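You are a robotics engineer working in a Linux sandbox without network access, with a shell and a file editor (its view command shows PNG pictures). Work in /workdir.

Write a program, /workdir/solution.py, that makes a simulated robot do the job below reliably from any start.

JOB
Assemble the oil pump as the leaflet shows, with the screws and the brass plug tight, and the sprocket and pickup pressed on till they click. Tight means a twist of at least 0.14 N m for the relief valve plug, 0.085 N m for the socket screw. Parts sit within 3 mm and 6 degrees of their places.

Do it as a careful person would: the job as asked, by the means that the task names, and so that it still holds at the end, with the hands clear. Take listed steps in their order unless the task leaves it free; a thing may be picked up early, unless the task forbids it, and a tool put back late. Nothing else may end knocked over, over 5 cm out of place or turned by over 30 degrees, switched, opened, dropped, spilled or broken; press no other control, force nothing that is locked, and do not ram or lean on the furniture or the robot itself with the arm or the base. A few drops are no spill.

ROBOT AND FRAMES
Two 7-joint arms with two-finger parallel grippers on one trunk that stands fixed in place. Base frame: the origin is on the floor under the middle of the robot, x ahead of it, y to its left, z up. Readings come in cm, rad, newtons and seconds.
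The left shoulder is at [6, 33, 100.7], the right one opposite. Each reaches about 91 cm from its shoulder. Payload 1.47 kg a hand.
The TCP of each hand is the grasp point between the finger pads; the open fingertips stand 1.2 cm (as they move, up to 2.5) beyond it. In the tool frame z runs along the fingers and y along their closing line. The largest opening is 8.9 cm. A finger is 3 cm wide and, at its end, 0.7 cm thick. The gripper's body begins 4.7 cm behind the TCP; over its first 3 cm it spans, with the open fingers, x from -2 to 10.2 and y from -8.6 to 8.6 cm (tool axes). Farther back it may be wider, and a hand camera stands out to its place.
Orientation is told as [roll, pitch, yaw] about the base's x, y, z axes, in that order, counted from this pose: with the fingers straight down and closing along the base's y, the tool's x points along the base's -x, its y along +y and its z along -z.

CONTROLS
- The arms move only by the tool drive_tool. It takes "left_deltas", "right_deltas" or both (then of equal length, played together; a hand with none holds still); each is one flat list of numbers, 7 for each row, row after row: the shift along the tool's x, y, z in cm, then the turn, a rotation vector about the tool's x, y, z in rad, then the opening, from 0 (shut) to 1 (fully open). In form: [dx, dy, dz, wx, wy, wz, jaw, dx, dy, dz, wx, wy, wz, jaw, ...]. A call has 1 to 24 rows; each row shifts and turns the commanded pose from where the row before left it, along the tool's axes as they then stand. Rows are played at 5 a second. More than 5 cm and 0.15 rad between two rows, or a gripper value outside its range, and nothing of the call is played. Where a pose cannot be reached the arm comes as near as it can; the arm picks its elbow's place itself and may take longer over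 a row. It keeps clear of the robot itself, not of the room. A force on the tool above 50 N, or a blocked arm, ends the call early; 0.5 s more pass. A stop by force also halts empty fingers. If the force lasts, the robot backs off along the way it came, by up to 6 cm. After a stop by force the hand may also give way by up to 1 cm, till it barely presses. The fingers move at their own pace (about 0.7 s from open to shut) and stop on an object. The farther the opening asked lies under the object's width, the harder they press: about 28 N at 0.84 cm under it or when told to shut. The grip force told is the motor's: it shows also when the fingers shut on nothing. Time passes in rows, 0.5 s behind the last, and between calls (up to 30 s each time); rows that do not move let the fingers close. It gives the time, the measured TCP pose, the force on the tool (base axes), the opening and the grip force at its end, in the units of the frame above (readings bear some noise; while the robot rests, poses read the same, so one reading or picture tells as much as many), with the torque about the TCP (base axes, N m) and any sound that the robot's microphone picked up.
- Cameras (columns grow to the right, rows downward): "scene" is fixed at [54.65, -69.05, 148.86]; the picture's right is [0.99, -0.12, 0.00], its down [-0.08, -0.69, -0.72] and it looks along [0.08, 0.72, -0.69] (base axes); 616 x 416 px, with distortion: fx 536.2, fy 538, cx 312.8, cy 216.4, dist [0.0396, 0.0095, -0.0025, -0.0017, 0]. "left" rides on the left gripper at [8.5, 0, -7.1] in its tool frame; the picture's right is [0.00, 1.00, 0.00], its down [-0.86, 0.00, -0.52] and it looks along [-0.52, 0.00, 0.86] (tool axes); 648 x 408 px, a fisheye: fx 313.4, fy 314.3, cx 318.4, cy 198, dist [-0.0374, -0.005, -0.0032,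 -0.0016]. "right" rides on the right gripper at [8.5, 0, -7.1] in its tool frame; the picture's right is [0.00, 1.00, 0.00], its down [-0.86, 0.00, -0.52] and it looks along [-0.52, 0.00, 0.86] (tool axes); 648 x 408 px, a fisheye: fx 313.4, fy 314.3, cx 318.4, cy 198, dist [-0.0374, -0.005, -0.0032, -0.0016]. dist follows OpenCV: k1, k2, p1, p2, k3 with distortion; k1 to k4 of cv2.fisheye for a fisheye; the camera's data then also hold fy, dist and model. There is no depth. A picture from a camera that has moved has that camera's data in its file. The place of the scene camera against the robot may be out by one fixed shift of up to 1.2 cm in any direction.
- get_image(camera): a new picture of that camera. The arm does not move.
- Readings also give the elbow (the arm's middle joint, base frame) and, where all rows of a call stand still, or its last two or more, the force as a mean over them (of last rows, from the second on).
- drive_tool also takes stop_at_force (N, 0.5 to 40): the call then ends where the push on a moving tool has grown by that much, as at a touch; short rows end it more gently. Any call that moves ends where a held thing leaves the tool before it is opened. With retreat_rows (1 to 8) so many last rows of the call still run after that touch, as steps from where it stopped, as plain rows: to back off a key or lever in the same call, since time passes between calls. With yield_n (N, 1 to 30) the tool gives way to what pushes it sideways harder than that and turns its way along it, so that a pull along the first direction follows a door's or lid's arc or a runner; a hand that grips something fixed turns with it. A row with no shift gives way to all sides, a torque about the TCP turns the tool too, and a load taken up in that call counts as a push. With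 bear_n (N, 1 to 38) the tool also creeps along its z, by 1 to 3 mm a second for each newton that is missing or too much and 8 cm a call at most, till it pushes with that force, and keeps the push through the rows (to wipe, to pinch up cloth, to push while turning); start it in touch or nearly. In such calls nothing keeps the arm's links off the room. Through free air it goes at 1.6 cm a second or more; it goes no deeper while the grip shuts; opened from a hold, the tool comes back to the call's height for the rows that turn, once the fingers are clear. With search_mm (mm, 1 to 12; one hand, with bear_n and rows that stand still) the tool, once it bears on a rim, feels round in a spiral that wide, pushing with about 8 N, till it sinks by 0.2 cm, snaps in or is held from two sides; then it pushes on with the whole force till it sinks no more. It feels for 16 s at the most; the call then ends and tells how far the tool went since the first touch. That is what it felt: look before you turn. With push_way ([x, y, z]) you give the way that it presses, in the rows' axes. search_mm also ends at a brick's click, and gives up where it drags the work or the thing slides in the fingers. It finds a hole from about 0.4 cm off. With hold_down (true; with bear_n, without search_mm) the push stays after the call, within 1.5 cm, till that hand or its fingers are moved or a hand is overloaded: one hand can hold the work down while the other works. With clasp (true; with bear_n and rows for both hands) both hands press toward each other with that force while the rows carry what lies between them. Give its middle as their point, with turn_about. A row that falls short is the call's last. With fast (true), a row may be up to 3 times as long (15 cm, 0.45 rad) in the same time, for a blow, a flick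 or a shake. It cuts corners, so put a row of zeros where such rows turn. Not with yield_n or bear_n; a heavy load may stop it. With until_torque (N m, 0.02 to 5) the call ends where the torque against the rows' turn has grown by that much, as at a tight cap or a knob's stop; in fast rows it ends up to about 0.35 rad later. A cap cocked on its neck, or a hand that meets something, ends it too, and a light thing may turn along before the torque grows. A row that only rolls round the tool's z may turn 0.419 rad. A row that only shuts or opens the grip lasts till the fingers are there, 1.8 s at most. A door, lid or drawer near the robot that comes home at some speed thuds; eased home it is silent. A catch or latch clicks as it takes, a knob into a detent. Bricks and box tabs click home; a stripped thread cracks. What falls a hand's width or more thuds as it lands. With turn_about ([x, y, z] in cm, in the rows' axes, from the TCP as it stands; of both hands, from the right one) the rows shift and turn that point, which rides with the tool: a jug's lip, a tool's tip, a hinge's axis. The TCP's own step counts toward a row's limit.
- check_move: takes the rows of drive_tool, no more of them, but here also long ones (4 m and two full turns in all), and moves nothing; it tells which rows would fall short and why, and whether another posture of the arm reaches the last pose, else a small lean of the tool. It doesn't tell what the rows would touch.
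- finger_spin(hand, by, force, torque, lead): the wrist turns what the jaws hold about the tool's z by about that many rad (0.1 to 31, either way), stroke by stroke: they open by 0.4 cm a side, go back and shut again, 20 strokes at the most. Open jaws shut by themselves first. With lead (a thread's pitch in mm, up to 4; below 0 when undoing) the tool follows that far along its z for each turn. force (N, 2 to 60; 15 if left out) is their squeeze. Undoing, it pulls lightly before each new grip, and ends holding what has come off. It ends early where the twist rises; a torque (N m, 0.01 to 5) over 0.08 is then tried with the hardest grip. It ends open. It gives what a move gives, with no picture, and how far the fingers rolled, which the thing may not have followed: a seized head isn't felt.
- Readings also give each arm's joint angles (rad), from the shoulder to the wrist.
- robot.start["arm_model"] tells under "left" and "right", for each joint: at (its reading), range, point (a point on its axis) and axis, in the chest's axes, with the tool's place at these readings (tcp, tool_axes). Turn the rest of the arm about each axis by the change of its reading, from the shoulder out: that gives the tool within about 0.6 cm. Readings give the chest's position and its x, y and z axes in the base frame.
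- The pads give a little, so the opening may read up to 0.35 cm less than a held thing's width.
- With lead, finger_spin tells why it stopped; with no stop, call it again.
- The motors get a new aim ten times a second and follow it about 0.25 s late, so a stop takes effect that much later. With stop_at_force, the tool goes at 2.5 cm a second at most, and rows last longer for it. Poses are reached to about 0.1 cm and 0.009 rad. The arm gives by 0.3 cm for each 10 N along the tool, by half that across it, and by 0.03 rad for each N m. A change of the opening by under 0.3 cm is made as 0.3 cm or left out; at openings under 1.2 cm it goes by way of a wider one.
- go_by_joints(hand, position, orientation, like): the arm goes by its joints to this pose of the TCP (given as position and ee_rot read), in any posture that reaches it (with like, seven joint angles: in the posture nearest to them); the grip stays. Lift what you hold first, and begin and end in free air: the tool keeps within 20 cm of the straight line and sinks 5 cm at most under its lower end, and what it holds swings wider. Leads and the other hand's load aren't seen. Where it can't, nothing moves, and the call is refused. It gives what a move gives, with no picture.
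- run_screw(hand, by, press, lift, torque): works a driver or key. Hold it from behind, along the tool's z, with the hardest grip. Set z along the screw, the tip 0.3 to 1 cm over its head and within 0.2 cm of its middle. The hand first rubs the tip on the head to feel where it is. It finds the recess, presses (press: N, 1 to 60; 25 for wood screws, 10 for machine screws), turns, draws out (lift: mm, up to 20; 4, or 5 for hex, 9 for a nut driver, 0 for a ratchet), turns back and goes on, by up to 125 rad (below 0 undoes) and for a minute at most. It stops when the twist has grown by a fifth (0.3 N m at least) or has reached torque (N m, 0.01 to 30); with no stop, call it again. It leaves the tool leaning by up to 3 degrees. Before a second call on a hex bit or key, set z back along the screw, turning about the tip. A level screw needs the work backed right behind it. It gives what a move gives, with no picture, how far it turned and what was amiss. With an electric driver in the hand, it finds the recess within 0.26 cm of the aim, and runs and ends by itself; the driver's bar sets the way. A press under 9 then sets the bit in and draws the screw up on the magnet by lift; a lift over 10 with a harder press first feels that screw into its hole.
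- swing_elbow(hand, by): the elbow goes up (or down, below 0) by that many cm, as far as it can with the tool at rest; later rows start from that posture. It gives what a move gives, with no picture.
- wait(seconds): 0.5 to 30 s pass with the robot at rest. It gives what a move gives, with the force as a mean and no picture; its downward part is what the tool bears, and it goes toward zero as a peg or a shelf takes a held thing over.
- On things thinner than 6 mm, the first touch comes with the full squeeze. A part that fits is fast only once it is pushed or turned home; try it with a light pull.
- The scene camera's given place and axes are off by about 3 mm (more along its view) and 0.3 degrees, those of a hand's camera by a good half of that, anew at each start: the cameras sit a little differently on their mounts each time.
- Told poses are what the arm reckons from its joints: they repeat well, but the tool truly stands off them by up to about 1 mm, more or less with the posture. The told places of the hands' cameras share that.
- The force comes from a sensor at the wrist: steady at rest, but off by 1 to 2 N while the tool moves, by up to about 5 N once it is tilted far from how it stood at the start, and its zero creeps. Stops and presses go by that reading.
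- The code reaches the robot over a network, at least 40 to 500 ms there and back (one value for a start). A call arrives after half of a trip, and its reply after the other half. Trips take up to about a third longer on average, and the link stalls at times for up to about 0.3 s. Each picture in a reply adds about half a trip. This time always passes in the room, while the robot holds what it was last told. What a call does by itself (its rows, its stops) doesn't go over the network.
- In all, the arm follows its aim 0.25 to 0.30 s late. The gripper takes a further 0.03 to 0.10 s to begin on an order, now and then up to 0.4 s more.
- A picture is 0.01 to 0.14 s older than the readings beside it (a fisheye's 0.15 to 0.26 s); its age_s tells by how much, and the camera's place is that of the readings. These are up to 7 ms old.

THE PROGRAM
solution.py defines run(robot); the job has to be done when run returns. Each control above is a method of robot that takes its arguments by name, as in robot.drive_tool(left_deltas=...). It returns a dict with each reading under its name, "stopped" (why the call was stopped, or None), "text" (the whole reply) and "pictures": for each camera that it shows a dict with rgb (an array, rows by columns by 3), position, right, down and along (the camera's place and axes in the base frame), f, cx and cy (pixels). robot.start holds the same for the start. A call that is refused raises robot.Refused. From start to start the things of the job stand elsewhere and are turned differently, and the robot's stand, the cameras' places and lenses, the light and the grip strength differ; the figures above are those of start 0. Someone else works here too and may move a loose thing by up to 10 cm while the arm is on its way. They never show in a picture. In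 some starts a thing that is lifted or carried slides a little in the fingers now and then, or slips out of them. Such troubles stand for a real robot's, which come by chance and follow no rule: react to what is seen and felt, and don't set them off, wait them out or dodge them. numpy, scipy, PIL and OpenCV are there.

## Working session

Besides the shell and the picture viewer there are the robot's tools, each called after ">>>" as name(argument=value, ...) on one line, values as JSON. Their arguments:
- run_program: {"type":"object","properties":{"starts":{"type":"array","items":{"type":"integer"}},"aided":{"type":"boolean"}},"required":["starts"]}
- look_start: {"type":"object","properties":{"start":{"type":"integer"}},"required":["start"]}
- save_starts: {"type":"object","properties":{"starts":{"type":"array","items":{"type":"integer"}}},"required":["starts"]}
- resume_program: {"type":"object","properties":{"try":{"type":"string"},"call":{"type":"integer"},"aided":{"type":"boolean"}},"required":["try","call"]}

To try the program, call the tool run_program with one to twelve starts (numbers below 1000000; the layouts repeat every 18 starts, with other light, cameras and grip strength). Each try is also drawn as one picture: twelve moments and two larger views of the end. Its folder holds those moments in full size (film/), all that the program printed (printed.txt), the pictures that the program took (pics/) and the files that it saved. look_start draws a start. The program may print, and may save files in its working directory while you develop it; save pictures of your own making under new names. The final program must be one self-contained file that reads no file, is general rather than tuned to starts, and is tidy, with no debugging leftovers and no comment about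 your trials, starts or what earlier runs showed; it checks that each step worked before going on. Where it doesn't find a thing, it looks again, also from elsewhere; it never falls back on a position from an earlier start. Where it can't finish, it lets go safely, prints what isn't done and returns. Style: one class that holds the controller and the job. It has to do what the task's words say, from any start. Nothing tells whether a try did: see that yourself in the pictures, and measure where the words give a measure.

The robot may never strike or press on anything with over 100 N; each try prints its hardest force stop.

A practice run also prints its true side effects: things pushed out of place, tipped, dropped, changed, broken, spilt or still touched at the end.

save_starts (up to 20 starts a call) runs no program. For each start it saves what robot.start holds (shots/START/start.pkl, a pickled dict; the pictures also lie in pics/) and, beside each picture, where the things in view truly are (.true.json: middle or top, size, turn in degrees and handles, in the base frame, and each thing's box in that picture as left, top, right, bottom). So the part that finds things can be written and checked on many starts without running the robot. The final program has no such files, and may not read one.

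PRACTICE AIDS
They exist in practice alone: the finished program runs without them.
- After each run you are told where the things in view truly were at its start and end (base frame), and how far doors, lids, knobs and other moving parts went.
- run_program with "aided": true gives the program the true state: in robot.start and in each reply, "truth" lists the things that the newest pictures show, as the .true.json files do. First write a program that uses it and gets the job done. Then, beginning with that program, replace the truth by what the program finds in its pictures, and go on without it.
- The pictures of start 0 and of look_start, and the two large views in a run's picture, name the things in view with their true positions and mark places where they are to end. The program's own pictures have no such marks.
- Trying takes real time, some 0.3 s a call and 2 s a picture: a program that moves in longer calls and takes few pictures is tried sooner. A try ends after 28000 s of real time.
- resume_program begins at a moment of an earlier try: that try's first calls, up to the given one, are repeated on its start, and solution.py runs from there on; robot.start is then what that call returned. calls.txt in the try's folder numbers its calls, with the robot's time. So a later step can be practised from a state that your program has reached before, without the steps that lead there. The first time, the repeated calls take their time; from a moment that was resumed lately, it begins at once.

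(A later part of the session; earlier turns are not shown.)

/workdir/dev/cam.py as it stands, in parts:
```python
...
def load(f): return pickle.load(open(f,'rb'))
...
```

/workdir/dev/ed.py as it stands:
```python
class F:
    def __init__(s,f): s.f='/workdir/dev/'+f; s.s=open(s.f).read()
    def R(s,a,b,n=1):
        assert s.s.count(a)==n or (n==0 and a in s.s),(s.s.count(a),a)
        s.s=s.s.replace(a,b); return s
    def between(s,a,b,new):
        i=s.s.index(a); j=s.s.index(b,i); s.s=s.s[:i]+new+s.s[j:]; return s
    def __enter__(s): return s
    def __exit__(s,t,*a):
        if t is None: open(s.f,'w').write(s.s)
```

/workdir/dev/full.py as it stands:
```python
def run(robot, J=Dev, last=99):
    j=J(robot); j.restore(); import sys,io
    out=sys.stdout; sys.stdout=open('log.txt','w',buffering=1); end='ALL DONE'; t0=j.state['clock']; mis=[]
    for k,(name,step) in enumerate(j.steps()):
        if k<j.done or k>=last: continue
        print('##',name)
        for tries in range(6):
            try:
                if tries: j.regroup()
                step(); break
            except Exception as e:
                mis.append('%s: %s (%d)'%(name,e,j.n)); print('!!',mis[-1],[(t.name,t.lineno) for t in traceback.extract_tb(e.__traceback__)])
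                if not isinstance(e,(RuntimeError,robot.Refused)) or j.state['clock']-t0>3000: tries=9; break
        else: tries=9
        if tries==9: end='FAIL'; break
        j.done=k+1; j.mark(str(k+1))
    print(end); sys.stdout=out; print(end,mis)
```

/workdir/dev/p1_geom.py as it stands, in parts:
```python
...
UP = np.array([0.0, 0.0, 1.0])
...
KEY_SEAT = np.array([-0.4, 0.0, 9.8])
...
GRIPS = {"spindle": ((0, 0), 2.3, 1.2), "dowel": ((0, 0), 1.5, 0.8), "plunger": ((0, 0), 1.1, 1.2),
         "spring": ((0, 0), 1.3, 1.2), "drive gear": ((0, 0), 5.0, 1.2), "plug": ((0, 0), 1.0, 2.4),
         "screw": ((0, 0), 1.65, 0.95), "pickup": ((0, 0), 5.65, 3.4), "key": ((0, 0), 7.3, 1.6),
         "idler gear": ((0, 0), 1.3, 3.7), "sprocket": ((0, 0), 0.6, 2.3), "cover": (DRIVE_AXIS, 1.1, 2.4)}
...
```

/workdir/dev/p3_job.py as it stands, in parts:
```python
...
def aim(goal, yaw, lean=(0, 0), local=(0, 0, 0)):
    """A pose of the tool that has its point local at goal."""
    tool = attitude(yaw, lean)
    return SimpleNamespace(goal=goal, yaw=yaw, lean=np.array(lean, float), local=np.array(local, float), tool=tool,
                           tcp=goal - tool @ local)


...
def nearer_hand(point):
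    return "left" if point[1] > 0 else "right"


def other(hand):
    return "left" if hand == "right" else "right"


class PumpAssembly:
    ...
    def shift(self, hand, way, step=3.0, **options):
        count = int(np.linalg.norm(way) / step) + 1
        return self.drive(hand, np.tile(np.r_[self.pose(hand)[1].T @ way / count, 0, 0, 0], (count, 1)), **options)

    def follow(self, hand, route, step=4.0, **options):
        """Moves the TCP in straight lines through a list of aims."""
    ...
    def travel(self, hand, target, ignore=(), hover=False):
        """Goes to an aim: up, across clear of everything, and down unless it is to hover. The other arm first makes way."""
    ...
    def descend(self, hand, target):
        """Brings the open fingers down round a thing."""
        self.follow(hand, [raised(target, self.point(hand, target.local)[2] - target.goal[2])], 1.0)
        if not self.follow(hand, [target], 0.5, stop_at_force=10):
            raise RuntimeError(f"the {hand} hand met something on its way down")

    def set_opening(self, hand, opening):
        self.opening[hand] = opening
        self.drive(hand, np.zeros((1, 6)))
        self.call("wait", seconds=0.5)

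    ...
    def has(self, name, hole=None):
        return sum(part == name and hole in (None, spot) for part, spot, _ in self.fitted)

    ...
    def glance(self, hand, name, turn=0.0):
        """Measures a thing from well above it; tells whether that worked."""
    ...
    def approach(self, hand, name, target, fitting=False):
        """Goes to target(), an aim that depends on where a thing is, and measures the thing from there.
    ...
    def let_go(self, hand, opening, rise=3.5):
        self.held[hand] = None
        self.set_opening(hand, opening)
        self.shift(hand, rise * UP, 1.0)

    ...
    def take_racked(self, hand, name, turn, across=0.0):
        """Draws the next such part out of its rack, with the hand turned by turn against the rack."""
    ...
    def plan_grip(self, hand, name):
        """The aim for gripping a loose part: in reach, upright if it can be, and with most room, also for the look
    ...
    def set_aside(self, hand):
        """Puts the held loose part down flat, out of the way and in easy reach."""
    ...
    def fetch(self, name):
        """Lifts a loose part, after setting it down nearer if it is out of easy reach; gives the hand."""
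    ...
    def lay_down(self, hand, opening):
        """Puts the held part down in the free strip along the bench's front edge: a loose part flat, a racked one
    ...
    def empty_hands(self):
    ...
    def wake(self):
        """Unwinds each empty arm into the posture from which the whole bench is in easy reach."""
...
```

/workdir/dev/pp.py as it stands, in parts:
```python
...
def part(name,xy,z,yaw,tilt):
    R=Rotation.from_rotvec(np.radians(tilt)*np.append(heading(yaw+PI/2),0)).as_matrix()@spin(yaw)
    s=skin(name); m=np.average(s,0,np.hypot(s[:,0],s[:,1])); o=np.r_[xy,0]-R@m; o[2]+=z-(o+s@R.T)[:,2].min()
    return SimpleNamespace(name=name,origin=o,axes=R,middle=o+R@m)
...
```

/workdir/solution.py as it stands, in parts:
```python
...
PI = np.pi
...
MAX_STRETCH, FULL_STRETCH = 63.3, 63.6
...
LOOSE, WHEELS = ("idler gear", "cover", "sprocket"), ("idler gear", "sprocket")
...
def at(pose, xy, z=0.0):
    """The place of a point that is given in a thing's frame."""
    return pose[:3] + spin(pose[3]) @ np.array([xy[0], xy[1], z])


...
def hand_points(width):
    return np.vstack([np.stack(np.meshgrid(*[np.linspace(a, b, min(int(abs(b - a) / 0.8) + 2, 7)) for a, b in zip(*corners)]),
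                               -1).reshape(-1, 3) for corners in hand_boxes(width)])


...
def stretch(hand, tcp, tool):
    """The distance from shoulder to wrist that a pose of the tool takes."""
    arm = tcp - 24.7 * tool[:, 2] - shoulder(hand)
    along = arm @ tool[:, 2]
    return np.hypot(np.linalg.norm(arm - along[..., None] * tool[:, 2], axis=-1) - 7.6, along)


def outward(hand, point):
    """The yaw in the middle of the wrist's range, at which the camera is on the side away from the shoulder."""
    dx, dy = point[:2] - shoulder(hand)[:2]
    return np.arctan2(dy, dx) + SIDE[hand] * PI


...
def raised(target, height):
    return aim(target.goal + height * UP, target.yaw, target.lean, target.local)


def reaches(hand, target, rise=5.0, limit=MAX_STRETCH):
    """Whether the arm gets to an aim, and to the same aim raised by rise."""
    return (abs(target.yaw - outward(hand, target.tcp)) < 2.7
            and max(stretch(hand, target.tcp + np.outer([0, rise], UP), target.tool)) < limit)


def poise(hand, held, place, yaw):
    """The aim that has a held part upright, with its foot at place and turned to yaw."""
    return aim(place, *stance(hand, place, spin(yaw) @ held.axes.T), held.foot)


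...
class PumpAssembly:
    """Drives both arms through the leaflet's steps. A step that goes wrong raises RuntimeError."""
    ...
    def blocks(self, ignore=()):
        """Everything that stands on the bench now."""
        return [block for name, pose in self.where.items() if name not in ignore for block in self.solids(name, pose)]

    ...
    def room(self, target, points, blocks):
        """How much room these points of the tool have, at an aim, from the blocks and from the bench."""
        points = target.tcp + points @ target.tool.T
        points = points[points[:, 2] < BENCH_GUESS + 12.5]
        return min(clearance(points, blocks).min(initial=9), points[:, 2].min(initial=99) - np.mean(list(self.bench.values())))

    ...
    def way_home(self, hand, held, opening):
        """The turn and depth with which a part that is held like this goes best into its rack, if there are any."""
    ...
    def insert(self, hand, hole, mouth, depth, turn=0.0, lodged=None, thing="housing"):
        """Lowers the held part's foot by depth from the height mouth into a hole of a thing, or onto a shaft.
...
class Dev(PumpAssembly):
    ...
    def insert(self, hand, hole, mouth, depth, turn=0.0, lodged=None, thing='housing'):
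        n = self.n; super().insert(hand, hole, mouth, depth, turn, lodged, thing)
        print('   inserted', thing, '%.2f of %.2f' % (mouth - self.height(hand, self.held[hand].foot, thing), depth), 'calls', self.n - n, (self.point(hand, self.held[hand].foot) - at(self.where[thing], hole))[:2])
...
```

```bash
cd /workdir/dev && ls ../runs/043_start146/ | grep mark | tr '\n' ' '; cat > t4.py <<'E'
import sys,pickle; sys.path.insert(0,'/workdir')
import numpy as np
from solution import *
import solution as S
np.set_printoptions(precision=2,suppress=True)
for run,mk in (('043_start146','21'),('043_start146','24'),('043_start140','24'),('043_start143','24')):
    d=pickle.load(open(f'../runs/{run}/mark_{mk}.pkl','rb'))
    j=PumpAssembly.__new__(PumpAssembly); vars(j).update(d)
    h=j.held['right']; print(run,mk,j.where['key block'],h.foot,h.axes.round(2).tolist(), {k:v for k,v in j.where.items() if k in LOOSE})
    pose=j.where['key block']; body=hand_points(2.4); blocks=j.blocks()
    for turn in np.add.outer([0, PI], [0, 0.2, -0.2, 0.45, -0.45]).ravel():
        t=poise('right',h,at(pose,(0,0),4.0),pose[3]+turn)
        print('  %.2f'%turn, reaches('right',t,0,FULL_STRETCH), '%.2f'%(t.yaw-outward('right',t.tcp)), stretch('right',t.tcp,t.tool).round(2), '%.2f'%j.room(raised(t,0.8),body,blocks))
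    print(j.way_home('right',h,2.4))
E
python3 t4.py
```

```text
mark_1.pkl mark_10.pkl mark_11.pkl mark_12.pkl mark_13.pkl mark_14.pkl mark_15.pkl mark_16.pkl mark_17.pkl mark_18.pkl mark_19.pkl mark_2.pkl mark_20.pkl mark_21.pkl mark_22.pkl mark_23.pkl mark_24.pkl mark_25.pkl mark_26.pkl mark_27.pkl mark_28.pkl mark_3.pkl mark_4.pkl mark_5.pkl mark_6.pkl mark_7.pkl mark_8.pkl mark_9.pkl 043_start146 21 [ 75.53 -26.47  74.04  -0.  ] [-0.28  0.05 10.57] [[0.0, 1.0, 0.0], [1.0, -0.0, -0.0], [-0.0, 0.0, -1.0]] {'sprocket': array([ 69.73, -17.02,  74.  ,   0.38])}
  0.00 False 1.47 63.65 9.00
  0.20 False 1.67 63.62 9.00
  -0.20 False 1.27 63.67 9.00
  0.45 True 1.92 63.58 9.00
  -0.45 False 1.02 63.69 9.00
  3.14 True -1.67 63.35 9.00
  3.34 True -1.47 63.38 9.00
  2.94 True -1.87 63.33 9.00
  3.59 True -1.22 63.42 9.00
  2.69 True -2.12 63.32 9.00
(np.float64(0.45), 3.45)
043_start146 24 [ 75.54 -26.5   74.02  -0.01] [-0.48  0.08 10.19] [[0.0, 1.0, -0.0], [1.0, -0.0, 0.0], [0.0, -0.0, -1.0]] {'sprocket': array([ 69.73, -17.02,  74.  ,   0.38])}
  0.00 True 1.46 63.23 9.00
  0.20 True 1.66 63.12 9.00
  -0.20 True 1.26 63.35 9.00
  0.45 True 1.91 63.0 9.00
  -0.45 True 1.01 63.5 9.00
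  3.14 False -1.67 63.63 9.00
  3.34 False -1.47 63.74 9.00
  2.94 True -1.87 63.52 9.00
  3.59 False -1.22 63.86 9.00
  2.69 True -2.12 63.37 9.00
(np.float64(0.0), 3.45)
043_start140 24 [ 75.56 -26.46  74.08  -0.  ] [-0.52  0.03  9.8 ] [[0.0, 1.0, 0.0], [1.0, -0.0, 0.0], [0.0, 0.0, -1.0]] {'sprocket': array([ 69.7 , -14.53,  74.04,   0.  ])}
  0.00 True 1.47 63.26 7.93
  0.20 True 1.67 63.18 7.61
  -0.20 True 1.27 63.35 8.10
  0.45 True 1.92 63.09 7.38
  -0.45 True 1.02 63.46 8.01
  3.14 True -1.66 63.52 8.10
  3.34 True -1.46 63.6 8.05
  2.94 True -1.86 63.43 8.10
  3.59 False -1.21 63.69 8.08
  2.69 True -2.11 63.32 7.99
(np.float64(0.0), 3.45)
043_start143 24 [ 75.55 -26.44  73.98  -0.  ] [-0.39  0.05  9.71] [[-0.0, 1.0, -0.0], [1.0, 0.0, 0.0], [0.0, -0.0, -1.0]] {'sprocket': array([ 75.7 , -17.99,  74.  ,   0.35])}
  0.00 True 1.47 63.28 7.95
  0.20 True 1.67 63.19 7.65
  -0.20 True 1.27 63.37 8.01
  0.45 True 1.92 63.08 7.44
  -0.45 True 1.02 63.49 8.00
  3.14 True -1.66 63.42 8.01
  3.34 True -1.46 63.51 8.01
  2.94 True -1.86 63.33 8.01
  3.59 False -1.21 63.61 8.01
  2.69 True -2.11 63.21 8.01
(np.float64(0.0), 3.45)
```

```bash
cd /workdir/runs && for r in 03[5-9]* 041* 043*; do grep -H "MOVED" $r/log.txt 2>/dev/null | head -3 | sed 's/\/log.txt: */ /; s/MOVED//; s/  */ /g' | cut -c1-120; done | head -70
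```

```text
035_start108 [2373 4556s] idler gear [59.9 -3. 76.3] [58.9 -2.8 76.3]
035_start112 [1153 2152s] pump housing [59.8 -1.7 76.7] [60.1 -0.4 76.7]
035_start112 [1153 2152s] idler gear [59.7 -2. 76.3] [60.1 -0.7 76.3]
035_start112 [1153 2152s] pump cover [59.7 -0.3 78.7] [60. 1. 78.7]
035_start120 [389 723s] pump cover [74.5 20.9 75.3] [72.1 13.7 75.3]
041_start127 [328 559s] pump housing [60.1 -2.5 76.7] [61.1 2.2 76.7]
041_start127 [328 559s] idler gear [60.2 -2.8 76.3] [61.1 1.9 76.3]
041_start131 [724 1320s] pump housing [60.2 -2.5 76.7] [61.2 -2.9 76.7]
041_start131 [724 1320s] idler gear [60.2 -2.8 76.3] [61.2 -3.1 76.3]
043_start135 [1101 1849s] drive sprocket [ 66.2 -13.3 74.8] [67.2 -6.4 74.8]
043_start136 [79 146s] idler gear [78.1 12.8 75.1] [70.4 13.1 75.1]
043_start136 [95 165s] idler gear [70.4 13.1 75.1] [69.8 3.4 75.1]
043_start138 [736 1246s] pump housing [59.8 -2.7 76.7] [60.8 -2.9 76.7]
043_start139 [214 374s] pump housing [60.2 -2.2 76.7] [60.9 5.1 76.7]
043_start139 [214 374s] idler gear [60.2 -2.5 76.3] [60.9 4.8 76.3]
043_start141 [959 1667s] drive sprocket [ 73.6 -10.3 74.8] [80.1 -5.2 74.8]
043_start141 [961 1668s] drive sprocket [80.1 -5.2 74.8] [81.2 -4.4 74.8]
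043_start144 [659 1192s] pump housing [59.7 -2. 76.7] [60.7 -2.3 76.7]
043_start144 [659 1192s] idler gear [59.6 -2.2 76.3] [60.6 -2.6 76.3]
```

```bash
cd /workdir/dev && cat cov.py; cat p2_vision.py
```

```text
from dv import *
name=sys.argv[1]
v=lv('041_start129','0982')[0]
j=PumpAssembly(SimpleNamespace(start={})); j.where=dict(v.where); j.where.pop('sprocket')
if name=='sprocket': j.stock=v.stock; j.fitted=v.fitted
ys=np.arange(*eval(sys.argv[2]))
print('   ',''.join('%3d'%y for y in ys))
for x in np.arange(86,51,-2):
    s=''
    for y in ys:
        p=np.array([x,y,74,-1.57]); j.where[name]=p
        if gaps(footprint(name,p),j.blocks([name])).min()<0.1 or gaps(p[:3]+0.2*UP,j.blocks([name]))<0.5: s+='  #'; continue
        try: pl=j.plan_grip(nearer_hand(p),name); s+=('  R' if pl.ready else '  t') if pl.room>0.45 else '%3d'%(pl.room*10)
        except RuntimeError: s+='  x'
    print('%3d'%x,s)


# Seeing. A view is a fisheye picture with its camera's place and the pose of the hand that carries it.

def project(view, points):
    x, y, z = np.moveaxis((points - view.origin) @ view.axes, -1, 0)
    r = np.hypot(x, y) + 1e-9
    t = np.arctan2(r, z)
    scale = t * np.polyval([*view.dist[::-1], 1.0], t * t) / r
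    return np.stack([x * scale, y * scale], -1) * view.focal + view.centre


def remounted(view, error):
    """The view with its camera shifted and turned in its own axes."""
    return SimpleNamespace(**{**vars(view), "origin": view.origin + view.axes @ error[:3],
                              "axes": view.axes @ Rotation.from_rotvec(error[3:]).as_matrix()})


def in_sight(view, points):
    """Which points are in the picture and not behind the hand's own fingers."""
    uv = project(view, points)
    height, width = view.image.shape[:2]
    clear = ((uv > 4) & (uv < [width - 5, height - 30])).all(-1) & (np.linalg.norm(uv - view.centre, axis=-1) < 305)
    eye = (view.origin - view.tcp) @ view.tool
    rays = (points - view.origin) @ view.tool + 1e-9
    gap, tip = view.width / 2, fingertip(view.width)
    for low, high in (([-1.55, gap, tip - 4.2], [1.55, gap + 0.75, tip]),
                      ([-1.3, gap + 0.5, -4.7], [1.3, gap + 1.6, tip - 1.3]),
                      ([-1.9, gap + 0.4, -4.7], [1.9, gap + 4.2, tip - 3.6])):
        for mirror in ([1, 1, 1], [1, -1, 1]):
            a, b = (np.multiply(low, mirror) - eye) / rays, (np.multiply(high, mirror) - eye) / rays
            enter, leave = np.minimum(a, b).max(-1), np.maximum(a, b).min(-1)
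            clear &= ~((enter < leave) & (enter < 0.99))
    return clear


def sample(view, uv):
    uv = uv.astype(np.float32)
    return cv2.remap(view.image, uv[..., 0], uv[..., 1], cv2.INTER_LINEAR, borderMode=cv2.BORDER_REPLICATE)


def frame(pose, parent=(np.zeros(3), np.eye(3))):
    """The origin and axes of a pose that is given in a parent frame; a fifth and sixth number tilt it about x and y."""
    turn = spin(pose[3])
    if len(pose) > 4:
        turn = Rotation.from_rotvec([pose[4], pose[5], 0]).as_matrix() @ turn
    return parent[0] + parent[1] @ pose[:3], parent[1] @ turn


def placed(edges, pose, *parent):
    shift, turn = frame(pose, *parent)
    return np.c_[edges[:, :3] @ turn.T + shift, edges[:, 3:6] @ turn.T, edges[:, 6:9] @ turn.T, edges[:, 9]]


def trace(view, edges, reach):
    """Looks across each edge point for the real edge: its pixel, the way across, and its contrast."""
    uv = project(view, edges[:, :3])
    along = unit(project(view, edges[:, :3] + 0.01 * edges[:, 3:6]) - uv)
    across = along[:, ::-1] * [1, -1]
    across *= np.where(((project(view, edges[:, :3] + 0.01 * edges[:, 6:9]) - uv) * across).sum(1) < 0, -1, 1)[:, None]
    steps = np.arange(-reach - 1, reach + 1.01, 0.5)
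    line = uv[:, None] + steps[:, None] * across[:, None]
    colours = sum(sample(view, line + k * along[:, None]) for k in (-0.7, 0, 0.7)) / 3
    change, steps = colours[:, 2:] - colours[:, :-2], steps[1:-1]
    contrast = np.where(edges[:, 9:] == 0, np.linalg.norm(change, axis=2) / 3 ** 0.5, change.mean(2) * edges[:, 9:])
    before, here, after = contrast[:, :-2], contrast[:, 1:-1], contrast[:, 2:]
    peaks = np.where((here >= before) & (here > after), np.maximum(here, 0), 0)
    rows = np.arange(len(edges))
    best = rows, (np.sqrt(peaks) * np.exp(-0.5 * (steps[1:-1] / reach) ** 2)).argmax(1)
    bend = np.minimum(before[best] - 2 * here[best] + after[best], -1e-6)
    offset = steps[1:-1][best[1]] + np.clip(0.25 * (before[best] - after[best]) / bend, -0.25, 0.25)
    return uv + offset[:, None] * across, across, peaks[best]


def align(scenes, start, slack, reaches=(4, 2.5, 1.5)):
    """Fits numbers so that the outlines of scenes(numbers), a list of (view, outline), lie on the
    pictures' edges. Each number stays within about its slack of start, or is fixed if that is 0.
    Gives the numbers and the share of the edge points in sight that met an edge."""
    start, slack = np.asarray(start, float), np.asarray(slack, float)
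    free, steps = slack > 0, np.zeros(np.count_nonzero(slack))

    def numbers(steps):
        values = start.copy()
        values[free] += steps * slack[free]
        return values

    def misses(steps):
        return np.concatenate([((project(view, edges[keep, :3]) - uv) * across).sum(1)
                               for (view, edges), (keep, uv, across) in zip(scenes(numbers(steps)), found)]
                              + [0.3 * steps])

    for reach in reaches:
        found, expected = [], 0
        for view, edges in scenes(numbers(steps)):
            uv, across, contrast = trace(view, edges, reach)
            visible = in_sight(view, edges[:, :3])
            keep = visible & (contrast > 3.0)
            found.append((keep, uv[keep], across[keep]))
            expected += max(visible.sum(), 0.4 * len(edges))
        steps = least_squares(misses, steps, loss="cauchy", f_scale=reach / 4, xtol=1e-4, ftol=1e-4, max_nfev=25).x
    return numbers(steps), np.count_nonzero(abs(misses(steps)[:-len(steps)]) < 0.6) / expected


def fit(view, edges, pose, slack, *parent):
    return align(lambda p: [(view, placed(edges, p, *parent))], pose, slack)


def edge_field(view, corner, cells, z, cell):
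    """The picture's edges on a level plane, as complex numbers of twice their angle."""
    gx, gy = np.meshgrid(np.arange(cells[0]), np.arange(cells[1]), indexing="ij")
    points = np.stack([corner[0] + gx * cell, corner[1] + gy * cell, np.full(gx.shape, z)], -1)
    image = cv2.GaussianBlur(sample(view, project(view, points)), (0, 0), 0.6)
    dx, dy = np.gradient(image, axis=(0, 1))
    slope = dx + 1j * dy
    field = (slope ** 2).mean(2) / ((abs(slope) ** 2).mean(2) + 4.0 ** 2)
    return (field * in_sight(view, points)).astype(np.complex64)


def search(view, edges, z, centre, span, yaws, cell=0.15, count=4):
    """The best poses of an outline that stands on the height z within span of centre, with their scores."""
    pad = int(np.hypot(edges[:, 0], edges[:, 1]).max() / cell) + 2
    nx, ny = (2 * np.broadcast_to(span, 2) / cell + 1).astype(int)
    corner = np.subtract(centre[:2], span)
    fields = {h: edge_field(view, corner - pad * cell, (nx + 2 * pad, ny + 2 * pad), z + h, cell)
              for h in set(edges[:, 2])}
    best, best_yaw = np.full((nx, ny), -1, np.float32), np.zeros((nx, ny))
    for yaw in yaws:
        turned = placed(edges, np.array([0, 0, 0, yaw]))
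        total = np.zeros((nx, ny), np.complex64)
        for (i, j), h, way in zip(np.rint(turned[:, :2] / cell).astype(int) + pad, edges[:, 2],
                                  ((turned[:, 6] - 1j * turned[:, 7]) ** 2).astype(np.complex64)):
            total += fields[h][i:i + nx, j:j + ny] * way
        score = total.real / len(edges)
        best_yaw[score > best] = yaw
        best = np.maximum(best, score)
    poses, apart = [], int(1.0 / cell)
    for _ in range(count):
        i, j = np.unravel_index(best.argmax(), best.shape)
        poses.append((np.array([corner[0] + i * cell, corner[1] + j * cell, z, best_yaw[i, j]]), float(best[i, j])))
        best[max(i - apart, 0):i + apart, max(j - apart, 0):j + apart] = -1
    return poses


def all_yaws(name, edges):
    period = SYMMETRY.get(name, 2 * PI)
    return np.linspace(0, period, int(period * np.hypot(edges[:, 0], edges[:, 1]).mean() / 0.2) + 2, endpoint=False)


def shaft_end(view, guess):
    """Where the key's dark shaft ends against the wood, at the height of guess; None if that is not in sight."""
    towards, steps = unit((view.origin - guess) * [1, 1, 0]), np.arange(-1.8, 1.8, 0.03)
    grid = guess + steps[:, None, None] * towards + steps[:, None] * np.cross(UP, towards)
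    red = sample(view, project(view, grid))[..., 0]
    wood = np.minimum(cv2.morphologyEx(red, cv2.MORPH_CLOSE, np.ones((1, 35))),
                      min(np.median(red[-10:]), np.median(red[60:])))
    _, patches, measures, _ = cv2.connectedComponentsWithStats((red < 0.72 * wood).astype(np.uint8))
    left, wide, areas = measures[1:, [cv2.CC_STAT_LEFT, cv2.CC_STAT_WIDTH, cv2.CC_STAT_AREA]].T
    areas = areas * (left > 0) * (left + wide < len(steps))
    if areas.max(initial=0) < 60:
        return None
    rows, columns = np.nonzero(patches == 1 + areas.argmax())
    return grid[rows.max() - 7, round(columns[rows > rows.max() - 12].mean())]
```

```bash
cd /workdir/dev && cat dv.py | head -30; python3 cov.py sprocket "-34,-8,1.5" | head -12; sed -i "s/^ys=/if len(sys.argv)>3: j.stock['key']=[]\nys=/" cov.py;  python3 cov.py sprocket "-34,-8,1.5" nokey | head -12
```

```text
import sys,json,glob,time; sys.path.insert(0,'/workdir/dev')
from mont import mont,load,save
exec(open('/workdir/dev/p1_geom.py').read()+open('/workdir/dev/p2_vision.py').read()+open('/workdir/dev/p2b_fallen.py').read()+open('/workdir/dev/p3_job.py').read())
np.set_printoptions(precision=3,suppress=True,linewidth=160)
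def mkview(P,h):
    r=P['read']; R=Rotation.from_euler('xyz',r[h+'_ee_rot']).as_matrix()@np.diag([-1.,1,-1])
    im=cv2.GaussianBlur(P['rgb'].astype(np.float32),(0,0),0.6); im*=110/np.median(im[60:300,120:520].mean(2))
    return SimpleNamespace(image=im,origin=np.array(P['position']),axes=np.stack([P['right'],P['down'],P['along']],1),focal=np.array([P['f'],P['fy']]),centre=np.array([P['cx'],P['cy']]),dist=np.array(P['dist']),tcp=np.array(r[h+'_position']),tool=R,width=r[h+'_grip_width'])
def truth(s):
    T={}
    for c in ['scene','left','right']:
        for t in json.load(open(f'/workdir/shots/{s%18}/pics/000_{c}.true.json'))['things']: T[t['name']]=t
    o={}
    for a,b in(('housing','pump housing'),('cover','pump cover'),('idler gear','idler gear'),('sprocket','drive sprocket')):
        p=np.array([*T[b]['centre'][:2],74,np.radians(T[b]['yaw'])])
        if a=='housing': p[:2]-=1.35*heading(p[3])
        o[a]=p
    o['pin rack']=np.array([61.6,18.5,74,0]);o['screw rack']=np.array([61.5,-23.5,74,0]);o['key block']=np.array([75.55,-26.5,74,0])
    return o
def show(v,edges=(),sc=2,around=None,r=60,gam=1):
    im=(255*np.clip(v.image/255,0,1)**gam).astype(np.uint8); im=cv2.resize(im,None,fx=sc,fy=sc,interpolation=cv2.INTER_CUBIC)
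    for e in edges:
        for (a,b),ok in zip((project(v,e[:,:3])+.5)*sc-.5,in_sight(v,e[:,:3])): cv2.circle(im,(int(round(a)),int(round(b))),1,(0,255,255) if ok else (255,0,0),-1)
    if around is not None:
        a,b=(project(v,np.asarray(around,float)[:3])*sc); im=cv2.getRectSubPix(im,(2*r*sc,2*r*sc),(float(a),float(b)))
    return im
import pickle
def lv(run,pat):
    f=sorted(glob.glob(f'/workdir/runs/{run}*/v*{pat}*.pkl'))
    out=[]
    -34-32-31-29-28-26-25-23-22-20-19-17-16-14-13-11-10 -8
 86   t  t  t  t  t  t  t  t  2  t  t  t  t  t  t  t  t  t
 84   t  2  0 -3 -3 -3 -3 -3 -3  0  t  t  t  t  t  t  t  t
 82   t  2 -1 -4 -4 -3 -3 -3 -5 -5 -3  t  t  t  t  t  t  t
 80   t  0 -5 -6 -6 -6 -6 -6 -5 -5 -1  t  t  t  t  t  t  t
 78   t -5 -6  #  #  #  #  # -6 -5  2  t  t  t  t  t  t  t
 76   t  0  0  #  #  #  #  # -7 -6  t  t  t  t  t  t  t  t
 74   t  t  0  #  #  #  #  #  0  0  t  R  R  t  t  t  t  t
 72   R  t  t  #  #  #  #  #  0  0  R  R  R  R  R  R  R  t
 70   R  R  t  t  0  0  0  0  3  t  R  R  R  R  R  R  R  R
 68   R  R  #  #  #  #  #  #  #  #  #  #  #  R  R  R  R  R
 66   R  #  #  #  #  #  #  #  #  #  #  #  #  #  R  R  R  R
    -34-32-31-29-28-26-25-23-22-20-19-17-16-14-13-11-10 -8
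 86   t  t  t  t  t  t  t  t  t  t  t  t  t  t  t  t  t  t
 84   t  t  t  t  t  t  t  t  t  t  t  t  t  t  t  t  t  t
 82   t  t  t  t  t  t  t  t  t  t  t  t  t  t  t  t  t  t
 80   t  t  t  t  3  2  2  t  t  t  t  t  t  t  t  t  t  t
 78   t  t  t  #  #  #  #  #  t  t  t  t  t  t  t  t  t  t
 76   R  R  R  #  #  #  #  #  0  t  t  t  t  t  t  t  t  t
 74   R  R  R  #  #  #  #  #  R  R  R  R  R  t  t  t  t  t
 72   R  R  R  #  #  #  #  #  R  R  R  R  R  R  R  R  R  t
 70   R  R  R  R  R  R  R  R  R  R  R  R  R  R  R  R  R  R
 68   R  R  #  #  #  #  #  #  #  #  #  #  #  R  R  R  R  R
 66   R  #  #  #  #  #  #  #  #  #  #  #  #  #  R  R  R  R
```

```bash
cd /workdir/dev && cat build.py; grep "== mark 2[3-6]" ../runs/041_start129/log.txt; python3 - <<'E'
from ed import F
with F('p3_job.py') as f:
    f.R('''        hand, width = nearer_hand(self.where[name]), GRIPS[name][2]
        hand = other(hand) if self.held[hand] else hand
        self.opening[hand] = 6.5
        self.approach(hand, name, lambda: raised(self.plan_grip(hand, name), 3.5))
        plan = self.plan_grip(hand, name)
''','''        def above():
            if self.behind_key(name):
                raise RuntimeError(f"the key is in the way to the {name}")
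            return raised(self.plan_grip(hand, name), 3.5)

        hand, width = nearer_hand(self.where[name]), GRIPS[name][2]
        hand = other(hand) if self.held[hand] else hand
        self.opening[hand] = 6.5
        self.approach(hand, name, above)
        plan = self.plan_grip(hand, name)
''')
    f.R('''    def take_loose(self, name):
''','''    def behind_key(self, name):
        """Whether the key in its block leaves no room to grip a loose part."""
        return (self.stock["key"] and np.linalg.norm(self.where[name][:2] - self.where["key block"][:2]) < 11
                and self.plan_grip("right", name).room < 0.15)

    def take_loose(self, name):
''')
    f.R('''        self.empty_hands()
        self.wake()
        for _ in range(6):
''','''        self.empty_hands()
        self.wake()
        for name in LOOSE:
            if name in self.where and self.behind_key(name):
                self.reach_behind_key(name)
        for _ in range(6):
''')
    f.R('''    def regroup(self):
''','''    def reach_behind_key(self, name):
        """Lays the key down and moves a loose part away from its block; the key is then a stray."""
        self.take_racked("right", "key", -PI / 2, KEY_SEAT[0])
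        self.lay_down("right", 2.4)
        key_place = self.last_place
        self.wake()
        self.set_aside(self.take_loose(name)[0])
        self.last_place = key_place

    def regroup(self):
''')
E
```

```text
import sys,base64,pickle
D='/workdir/dev/'
src=''.join(open(D+f).read() for f in('p1_geom.py','p2_vision.py','p2b_fallen.py','p3_job.py'))
if len(sys.argv)>1:
    st={}
    for run,mark in zip(sys.argv[2::2],sys.argv[3::2]):
        b=open(f'/workdir/runs/{run}/mark_{mark}.pkl','rb').read(); n=pickle.loads(b)['n']
        t=float([l for l in open(f'/workdir/runs/{run}/calls.txt') if l.split()[0]==str(n)][0].split()[1])
        st[t]=base64.b64encode(b).decode(); print('resume',run,'at call',n,'t',t)
    src+=open(D+'harness.py').read()+f'\nSTATE={st!r}\n'+open(D+sys.argv[1]).read()
compile(src,'s','exec'); open('/workdir/solution.py','w').write(src)
== mark 23 call 843 t 1582.9
== mark 24 call 858 t 1604.4
== mark 25 call 875 t 1641.8
```

```bash
cd /workdir/dev && python3 build.py full.py 041_start129 25
```

```text
resume 041_start129 at call 875 t 1641.8
```

>>> resume_program(try="041_start129", call=875, aided=true)

```text
start 129: the program ran to its end; ended at 1943 s after 173 calls; force stops 1, the hardest at 50 N; side effects: none; picture: runs/044_start129/film.png
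truly, at the start (base frame, cm): pump housing middle [69.2, -1.1, 76.7], turned -57.0 degrees; dowel pin middle [59.0, 23.0, 75.9], turned -90.0 degrees; dowel pin middle [59.0, 19.0, 75.9], turned -90.0 degrees; idler spindle middle [59.0, 14.5, 76.2], turned -90.0 degrees; idler gear middle [73.4, 10.5, 75.1], turned -96.0 degrees; drive gear middle [64.0, 14.5, 78.2], turned -90.0 degrees; relief plunger middle [64.0, 23.0, 75.6], turned -90.0 degrees; relief spring middle [64.0, 19.0, 75.8], turned -90.0 degrees; pump cover middle [72.4, 21.1, 75.3], turned -84.0 degrees; socket screw middle [58.9, -18.1, 75.8], turned -90.0 degrees; socket screw middle [58.9, -21.7, 75.8], turned -90.0 degrees; socket screw middle [58.9, -25.3, 75.8], turned -90.0 degrees; socket screw middle [58.9, -28.9, 75.8], turned -90.0 degrees; relief valve plug middle [63.9, -18.7, 75.8], turned -90.0 degrees; drive sprocket middle [75.4, -16.2, 74.8], turned -91.0 degrees; oil pickup middle [63.9, -23.9, 77.9], turned -90.0 degrees
truly, at the end (base frame, cm): pump housing middle [60.3, -2.3, 76.7], turned -92.0 degrees; dowel pin middle [60.5, 3.5, 77.6], turned -86.0 degrees; dowel pin middle [60.2, -5.3, 77.6], turned -88.0 degrees; idler spindle middle [60.3, -2.6, 75.8], turned -91.0 degrees; idler gear middle [60.3, -2.6, 76.3], turned -94.0 degrees; drive gear middle [60.4, 0.7, 77.9], turned -73.0 degrees; relief plunger middle [60.1, -7.5, 75.4], turned -93.0 degrees; relief spring middle [60.1, -7.5, 77.4], turned -92.0 degrees; pump cover middle [60.3, -0.9, 78.7], turned -92.0 degrees; socket screw middle [62.7, -5.3, 77.7], turned -111.0 degrees; socket screw middle [58.0, 3.4, 77.7], turned -105.0 degrees; socket screw middle [63.0, 3.3, 77.7], turned -109.0 degrees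; socket screw middle [57.7, -5.2, 77.7], turned -111.0 degrees; relief valve plug middle [60.1, -7.6, 79.7], turned -143.0 degrees; drive sprocket middle [60.4, 0.7, 81.0], turned 155.0 degrees; oil pickup middle [58.2, -2.3, 80.8], turned -92.0 degrees
ALL DONE ['press on the sprocket: the sprocket slipped out of the right hand (905)']
```

```bash
cd /workdir/dev && cut -c1-210 ../runs/044_start129/log.txt | head -70; grep -n "50 N\|force on the tool" ../runs/041_start129/log.txt | head -5 | cut -c1-200
```

```text
## press on the sprocket
    plan right sprocket -214.0 [12. -8.] False
    plan right sprocket -214.0 [12. -8.] False
    match[879] sprocket 1.0 [ 75.38 -16.2   73.89   0.2 ] 0.91 1.26
    plan right sprocket -214.0 [12. -8.] False
    plan right sprocket -214.0 [12. -8.] False
    plan right sprocket -214.0 [12. -8.] False
    plan right sprocket -214.0 [12. -8.] False
    plan right sprocket -214.0 [12. -8.] False
   grip right sprocket 2.2 [-0.03 -0.46  0.52] [-0.98  0.    3.26]
      true[886 1661s] sprocket [-0.01 -0.05 -0.12] tilt 0 w 2.2 F 27.9
      [889 1668s] drive_tool stopped in row 11 (right hand): touch 
    match[894] sprocket 1.0 [ 73.18 -15.92  73.89   0.2 ] 0.82 1.18
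    plan right sprocket -63.0 [-0.  0.] True
    plan right sprocket -63.0 [-0.  0.] True
    match[897] sprocket 1.0 [ 73.12 -15.94  73.89   0.2 ] 0.89 1.24
    plan right sprocket -63.0 [-0.  0.] True
    plan right sprocket -63.0 [-0.  0.] True
    plan right sprocket -63.0 [-0.  0.] True
    plan right sprocket -63.0 [-0.  0.] True
    plan right sprocket -63.0 [-0.  0.] True
   grip right sprocket 2.2 [-0.21  0.25  1.82] [0.02 0.   3.  ]
      true[904 1692s] sprocket [-0.06 -0.01 -0.01] tilt 0 w 2.2 F 27.8
      [905 1694s] drive_tool stopped in row 5 (right hand): the held thing left the tool 
!! press on the sprocket: the sprocket slipped out of the right hand (905) [('run', 1982), ('fit_sprocket', 1791), ('fetch', 1095), ('shift', 681), ('drive', 1956), ('drive', 674), ('call', 1865), ('call', 644)
    match[915] housing 1.0 [60.31 -0.93 73.83 -1.61] 0.79 1.10
   round[927] sprocket [ 73.09 -15.92  75.  ] 0.92 [ 73.13 -15.95  74.5 ] tilt 0 TRUE ([73.1, -16.0, 74.8], 0)
   round[937] sprocket [ 73.13 -15.95  74.5 ] 0.91 [ 73.11 -15.95  74.5 ] tilt 0 TRUE ([73.1, -16.0, 74.8], 0)
    match[939] sprocket 1.0 [ 73.06 -15.96  73.89   0.22] 0.98 1.37
    plan right sprocket -62.0 [-0.  0.] True
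    plan right sprocket -62.0 [-0.  0.] True
    match[945] sprocket 1.0 [ 72.77 -14.96  73.89  -0.06] 0.13 0.17
    match[945] sprocket 11.0 [ 79.31 -17.57  73.89   0.21] 0.77 0.92
    plan right sprocket -228.0 [ 21. -24.] False
    plan right sprocket -228.0 [ 21. -24.] False
    plan right sprocket -228.0 [ 21. -24.] False
    plan right sprocket -228.0 [ 21. -24.] False
    plan right sprocket -228.0 [ 21. -24.] False
    plan right sprocket -228.0 [ 21. -24.] False
    match[949] sprocket 1.0 [ 79.36 -17.58  73.89   0.21] 0.94 1.25
    plan right sprocket -228.0 [ 21. -24.] False
    plan right sprocket -228.0 [ 21. -24.] False
    plan right sprocket -228.0 [ 21. -24.] False
    plan right sprocket -228.0 [ 21. -24.] False
    plan right sprocket -228.0 [ 21. -24.] False
   grip right sprocket 2.17 [ 0.14 -0.28  0.72] [-1.32  0.    3.23]
      true[956 1795s] sprocket [-0.02 -0.09 -0.12] tilt 0 w 2.17 F 28.2
      [959 1803s] drive_tool stopped in row 11 (right hand): touch 
    match[964] sprocket 1.0 [ 73.2  -16.89  73.89   0.21] 0.89 1.20
    plan right sprocket -63.0 [-0.  0.] True
    plan right sprocket -63.0 [-0.  0.] True
    match[968] sprocket 1.0 [ 73.19 -16.86  73.89   0.21] 0.89 1.22
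    plan right sprocket -63.0 [-0.  0.] True
    plan right sprocket -63.0 [-0.  0.] True
    plan right sprocket -63.0 [-0.  0.] True
    plan right sprocket -63.0 [-0.  0.] True
    plan right sprocket -63.0 [-0.  0.] True
   grip right sprocket 2.2 [ 0.1  -0.18  0.68] [-0.02  0.    3.17]
      true[976 1829s] sprocket [-0.05  0.04 -0.17] tilt 0 w 2.2 F 27.9
   inspect [-0.05  0.04  3.13] [-0.03  0.04 -0.04] [ 0.    0.   -0.01]
    match[982] housing 1.0 [60.31 -0.96 73.87 -1.61] 0.70 0.96
      true[984 1843s] sprocket [ 0.05 -0.12 -0.18] tilt 0 w 2.2 F 28.0
      [984 1843s] drive_tool stopped in row 6 (right hand): touch 
   press 9 0.14 7.16 -> 6.44 [-1.1 -2.2 -0.3]
   inserted housing 0.96 of 1.05 calls 10 [ 0.03 -0.01]
      [995 1862s] drive_tool stopped in row 14 (right hand): touch 
      [1003 1873s] drive_tool  {'heard': 'snap'}
   press 46 0.0 8.03 -> 7.91 [0.  0.2 1.2]
   excess 0.11
== mark 26 call 1006 t 1877.3
108:      [275 462s] drive_tool stopped in row 1 (left hand): the force on the tool passed its limit at 50 N (the readings are from after the stop) 
```

```bash
cd /workdir/dev && cat > e19.py <<'E'
class Behind(Dev):
    def plant(s):
        goals = [(80.5, -25), (76.3, -21.7), (78, -31.3), (82.5, -22)]
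        g = goals[int(abs(s.robot.start['left_position'][0]) * 100) % 4]
        if s.has('screw'): return
        s.fitted.append(('screw', (0, 0), 0)); s.stock['screw'].pop(0)
        s.take_racked('right', 'key', -PI / 2, KEY_SEAT[0]); s.lay_down('right', 2.4); kp = s.last_place; s.wake()
        s.glance('right', 'sprocket')
        src = s.where['sprocket']; dst = np.array([*g, src[2], src[3]])
        s.where['sprocket'] = dst; p = s.plan_grip('right', 'sprocket'); s.where.pop('sprocket')
        q = aim(p.goal + (src - dst)[:3], p.yaw, p.lean, p.local)
        s.opening['right'] = 3.6; s.travel('right', raised(q, 2.5)); s.descend('right', q); s.set_opening('right', 0); s.shift('right', 6 * UP, 1.0)
        s.travel('right', raised(p, 6)); s.follow('right', [raised(p, 0.1)], 0.4, stop_at_force=6); s.let_go('right', 3.6, 6)
        s.where['sprocket'] = dst; s.last_place = kp; print('PLANTED', g)
        s.behind_key = lambda name: False
        s.regroup(); del s.behind_key; print('KEY BACK')
    def get(s):
        s.set_aside(s.fetch('sprocket'))
    def steps(s):
        return super().steps()[:3] + [('plant', s.plant), ('get', s.get), ('key', s.return_key), ('clear', s.withdraw)]
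E
(cat e19.py; sed 's/J=Dev/J=Behind/' full.py) > e19b.py; python3 build.py e19b.py; python3 - <<'E'
import pickle,glob
E
```

```text
(no output)
```

>>> run_program(starts=[129,138,140,143], aided=true)

```text
start 129: the program ran to its end; ended at 1476 s after 647 calls; force stops 0; side effects: none; picture: runs/045_start129/film.png
truly, at the start (base frame, cm): pump housing middle [69.2, -1.1, 76.7], turned -57.0 degrees; dowel pin middle [59.0, 23.0, 75.9], turned -90.0 degrees; dowel pin middle [59.0, 19.0, 75.9], turned -90.0 degrees; idler spindle middle [59.0, 14.5, 76.2], turned -90.0 degrees; idler gear middle [73.4, 10.5, 75.1], turned -96.0 degrees; drive gear middle [64.0, 14.5, 78.2], turned -90.0 degrees; relief plunger middle [64.0, 23.0, 75.6], turned -90.0 degrees; relief spring middle [64.0, 19.0, 75.8], turned -90.0 degrees; pump cover middle [72.4, 21.1, 75.3], turned -84.0 degrees; socket screw middle [58.9, -18.1, 75.8], turned -90.0 degrees; socket screw middle [58.9, -21.7, 75.8], turned -90.0 degrees; socket screw middle [58.9, -25.3, 75.8], turned -90.0 degrees; socket screw middle [58.9, -28.9, 75.8], turned -90.0 degrees; relief valve plug middle [63.9, -18.7, 75.8], turned -90.0 degrees; drive sprocket middle [75.4, -16.2, 74.8], turned -91.0 degrees; oil pickup middle [63.9, -23.9, 77.9], turned -90.0 degrees
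truly, at the end (base frame, cm): pump housing middle [60.3, -2.6, 76.7], turned -90.0 degrees; dowel pin middle [59.0, 23.0, 75.9], turned -90.0 degrees; dowel pin middle [59.0, 19.0, 75.9], turned -90.0 degrees; idler spindle middle [59.0, 14.5, 76.2], turned -90.0 degrees; idler gear middle [73.4, 10.5, 75.1], turned -96.0 degrees; drive gear middle [64.0, 14.5, 78.2], turned -90.0 degrees; relief plunger middle [64.0, 23.0, 75.6], turned -90.0 degrees; relief spring middle [64.0, 19.0, 75.8], turned -90.0 degrees; pump cover middle [72.4, 21.1, 75.3], turned -84.0 degrees; socket screw middle [58.9, -18.1, 75.8], turned -90.0 degrees; socket screw middle [58.9, -21.7, 75.8], turned -90.0 degrees; socket screw middle [58.9, -25.3, 75.8], turned -90.0 degrees; socket screw middle [58.9, -28.9, 75.8], turned -90.0 degrees; relief valve plug middle [63.9, -18.7, 75.8], turned -90.0 degrees; drive sprocket middle [71.2, -9.5, 74.8], turned -86.0 degrees; oil pickup middle [63.9, -23.9, 77.9], turned -90.0 degrees
ALL DONE ['get: the key is in the way to the sprocket (264)', 'get: the right hand did not get hold of the key (293)', 'get: the key is in the way to the sprocket (416)', 'get: the sprocket slipped out of the right hand (493)']

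start 138: the program ran to its end; ended at 962 s after 482 calls; force stops 0; side effects: none; picture: runs/045_start138/film.png
truly, at the start (base frame, cm): pump housing middle [74.4, -3.2, 76.7], turned -102.0 degrees; dowel pin middle [59.0, 23.0, 75.9], turned -90.0 degrees; dowel pin middle [59.0, 19.0, 75.9], turned -90.0 degrees; idler spindle middle [59.0, 14.5, 76.2], turned -90.0 degrees; idler gear middle [59.6, -3.0, 75.1], turned -117.0 degrees; drive gear middle [64.0, 14.5, 78.2], turned -90.0 degrees; relief plunger middle [64.0, 23.0, 75.6], turned -90.0 degrees; relief spring middle [64.0, 19.0, 75.8], turned -90.0 degrees; pump cover middle [74.5, 20.9, 75.3], turned -80.0 degrees; socket screw middle [58.9, -18.1, 75.8], turned -90.0 degrees; socket screw middle [58.9, -21.7, 75.8], turned -90.0 degrees; socket screw middle [58.9, -25.3, 75.8], turned -90.0 degrees; socket screw middle [58.9, -28.9, 75.8], turned -90.0 degrees; relief valve plug middle [63.9, -18.7, 75.8], turned -90.0 degrees; drive sprocket middle [73.6, -16.1, 74.8], turned -90.0 degrees; oil pickup middle [63.9, -23.9, 77.9], turned -90.0 degrees
truly, at the end (base frame, cm): pump housing middle [60.1, -2.5, 76.7], turned -90.0 degrees; dowel pin middle [59.0, 23.0, 75.9], turned -90.0 degrees; dowel pin middle [59.0, 19.0, 75.9], turned -90.0 degrees; idler spindle middle [59.0, 14.5, 76.2], turned -90.0 degrees; idler gear middle [57.6, -12.7, 75.1], turned -117.0 degrees; drive gear middle [64.0, 14.5, 78.2], turned -90.0 degrees; relief plunger middle [64.0, 23.0, 75.6], turned -90.0 degrees; relief spring middle [64.0, 19.0, 75.8], turned -90.0 degrees; pump cover middle [74.5, 20.9, 75.3], turned -80.0 degrees; socket screw middle [58.9, -18.1, 75.8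], turned -90.0 degrees; socket screw middle [58.9, -21.7, 75.8], turned -90.0 degrees; socket screw middle [58.9, -25.3, 75.8], turned -90.0 degrees; socket screw middle [58.9, -28.9, 75.8], turned -90.0 degrees; relief valve plug middle [63.9, -18.7, 75.8], turned -90.0 degrees; drive sprocket middle [73.6, -17.1, 74.8], turned -95.0 degrees; oil pickup middle [63.9, -23.9, 77.9], turned -90.0 degrees
ALL DONE ['get: the key is in the way to the sprocket (189)', 'key: the key is not in its block (360)']

start 140: the program ran to its end; ended at 1082 s after 526 calls; force stops 0; side effects: none; picture: runs/045_start140/film.png
truly, at the start (base frame, cm): pump housing middle [72.6, -0.8, 76.7], turned -106.0 degrees; dowel pin middle [59.0, 23.0, 75.9], turned -90.0 degrees; dowel pin middle [59.0, 19.0, 75.9], turned -90.0 degrees; idler spindle middle [59.0, 14.5, 76.2], turned -90.0 degrees; idler gear middle [75.5, 13.2, 75.1], turned -58.0 degrees; drive gear middle [64.0, 14.5, 78.2], turned -90.0 degrees; relief plunger middle [64.0, 23.0, 75.6], turned -90.0 degrees; relief spring middle [64.0, 19.0, 75.8], turned -90.0 degrees; pump cover middle [74.9, 25.4, 75.3], turned -108.0 degrees; socket screw middle [58.9, -18.1, 75.8], turned -90.0 degrees; socket screw middle [58.9, -21.7, 75.8], turned -90.0 degrees; socket screw middle [58.9, -25.3, 75.8], turned -90.0 degrees; socket screw middle [58.9, -28.9, 75.8], turned -90.0 degrees; relief valve plug middle [63.9, -18.7, 75.8], turned -90.0 degrees; drive sprocket middle [69.6, -14.6, 74.8], turned -77.0 degrees; oil pickup middle [63.9, -23.9, 77.9], turned -90.0 degrees
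truly, at the end (base frame, cm): pump housing middle [60.0, -2.1, 76.7], turned -89.0 degrees; dowel pin middle [59.0, 23.0, 75.9], turned -90.0 degrees; dowel pin middle [59.0, 19.0, 75.9], turned -90.0 degrees; idler spindle middle [59.0, 14.5, 76.2], turned -90.0 degrees; idler gear middle [75.5, 13.2, 75.1], turned -58.0 degrees; drive gear middle [64.0, 14.5, 78.2], turned -90.0 degrees; relief plunger middle [64.0, 23.0, 75.6], turned -90.0 degrees; relief spring middle [64.0, 19.0, 75.8], turned -90.0 degrees; pump cover middle [74.9, 25.4, 75.3], turned -108.0 degrees; socket screw middle [58.9, -18.1, 75.8], turned -90.0 degrees; socket screw middle [58.9, -21.7, 75.8], turned -90.0 degrees; socket screw middle [58.9, -25.3, 75.8], turned -90.0 degrees; socket screw middle [58.9, -28.9, 75.8], turned -90.0 degrees; relief valve plug middle [63.9, -18.7, 75.8], turned -90.0 degrees; drive sprocket middle [72.6, -17.6, 74.8], turned -77.0 degrees; oil pickup middle [63.9, -23.9, 77.9], turned -90.0 degrees
ALL DONE ['get: the key is in the way to the sprocket (207)', 'get: the right hand did not get hold of the key (236)', 'get: the key is in the way to the sprocket (379)']

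start 143: the program ran to its end; ended at 661 s after 309 calls; force stops 0; side effects: none; picture: runs/045_start143/film.png
truly, at the start (base frame, cm): pump housing middle [72.9, -2.2, 76.7], turned -116.0 degrees; dowel pin middle [59.0, 23.0, 75.9], turned -90.0 degrees; dowel pin middle [59.0, 19.0, 75.9], turned -90.0 degrees; idler spindle middle [59.0, 14.5, 76.2], turned -90.0 degrees; idler gear middle [70.8, 13.9, 75.1], turned -82.0 degrees; drive gear middle [64.0, 14.5, 78.2], turned -90.0 degrees; relief plunger middle [64.0, 23.0, 75.6], turned -90.0 degrees; relief spring middle [64.0, 19.0, 75.8], turned -90.0 degrees; pump cover middle [78.0, 24.1, 75.3], turned -52.0 degrees; socket screw middle [58.9, -18.1, 75.8], turned -90.0 degrees; socket screw middle [58.9, -21.7, 75.8], turned -90.0 degrees; socket screw middle [58.9, -25.3, 75.8], turned -90.0 degrees; socket screw middle [58.9, -28.9, 75.8], turned -90.0 degrees; relief valve plug middle [63.9, -18.7, 75.8], turned -90.0 degrees; drive sprocket middle [75.6, -17.9, 74.8], turned -83.0 degrees; oil pickup middle [63.9, -23.9, 77.9], turned -90.0 degrees
truly, at the end (base frame, cm): pump housing middle [60.2, -2.5, 76.7], turned -90.0 degrees; dowel pin middle [59.0, 23.0, 75.9], turned -90.0 degrees; dowel pin middle [59.0, 19.0, 75.9], turned -90.0 degrees; idler spindle middle [59.0, 14.5, 76.2], turned -90.0 degrees; idler gear middle [70.8, 13.9, 75.1], turned -82.0 degrees; drive gear middle [64.0, 14.5, 78.2], turned -90.0 degrees; relief plunger middle [64.0, 23.0, 75.6], turned -90.0 degrees; relief spring middle [64.0, 19.0, 75.8], turned -90.0 degrees; pump cover middle [78.0, 24.1, 75.3], turned -52.0 degrees; socket screw middle [58.9, -18.1, 75.8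], turned -90.0 degrees; socket screw middle [58.9, -21.7, 75.8], turned -90.0 degrees; socket screw middle [58.9, -25.3, 75.8], turned -90.0 degrees; socket screw middle [58.9, -28.9, 75.8], turned -90.0 degrees; relief valve plug middle [63.9, -18.7, 75.8], turned -90.0 degrees; drive sprocket middle [73.1, -17.0, 74.8], turned -84.0 degrees; oil pickup middle [63.9, -23.9, 77.9], turned -90.0 degrees
ALL DONE ['get: the key is in the way to the sprocket (168)']
```

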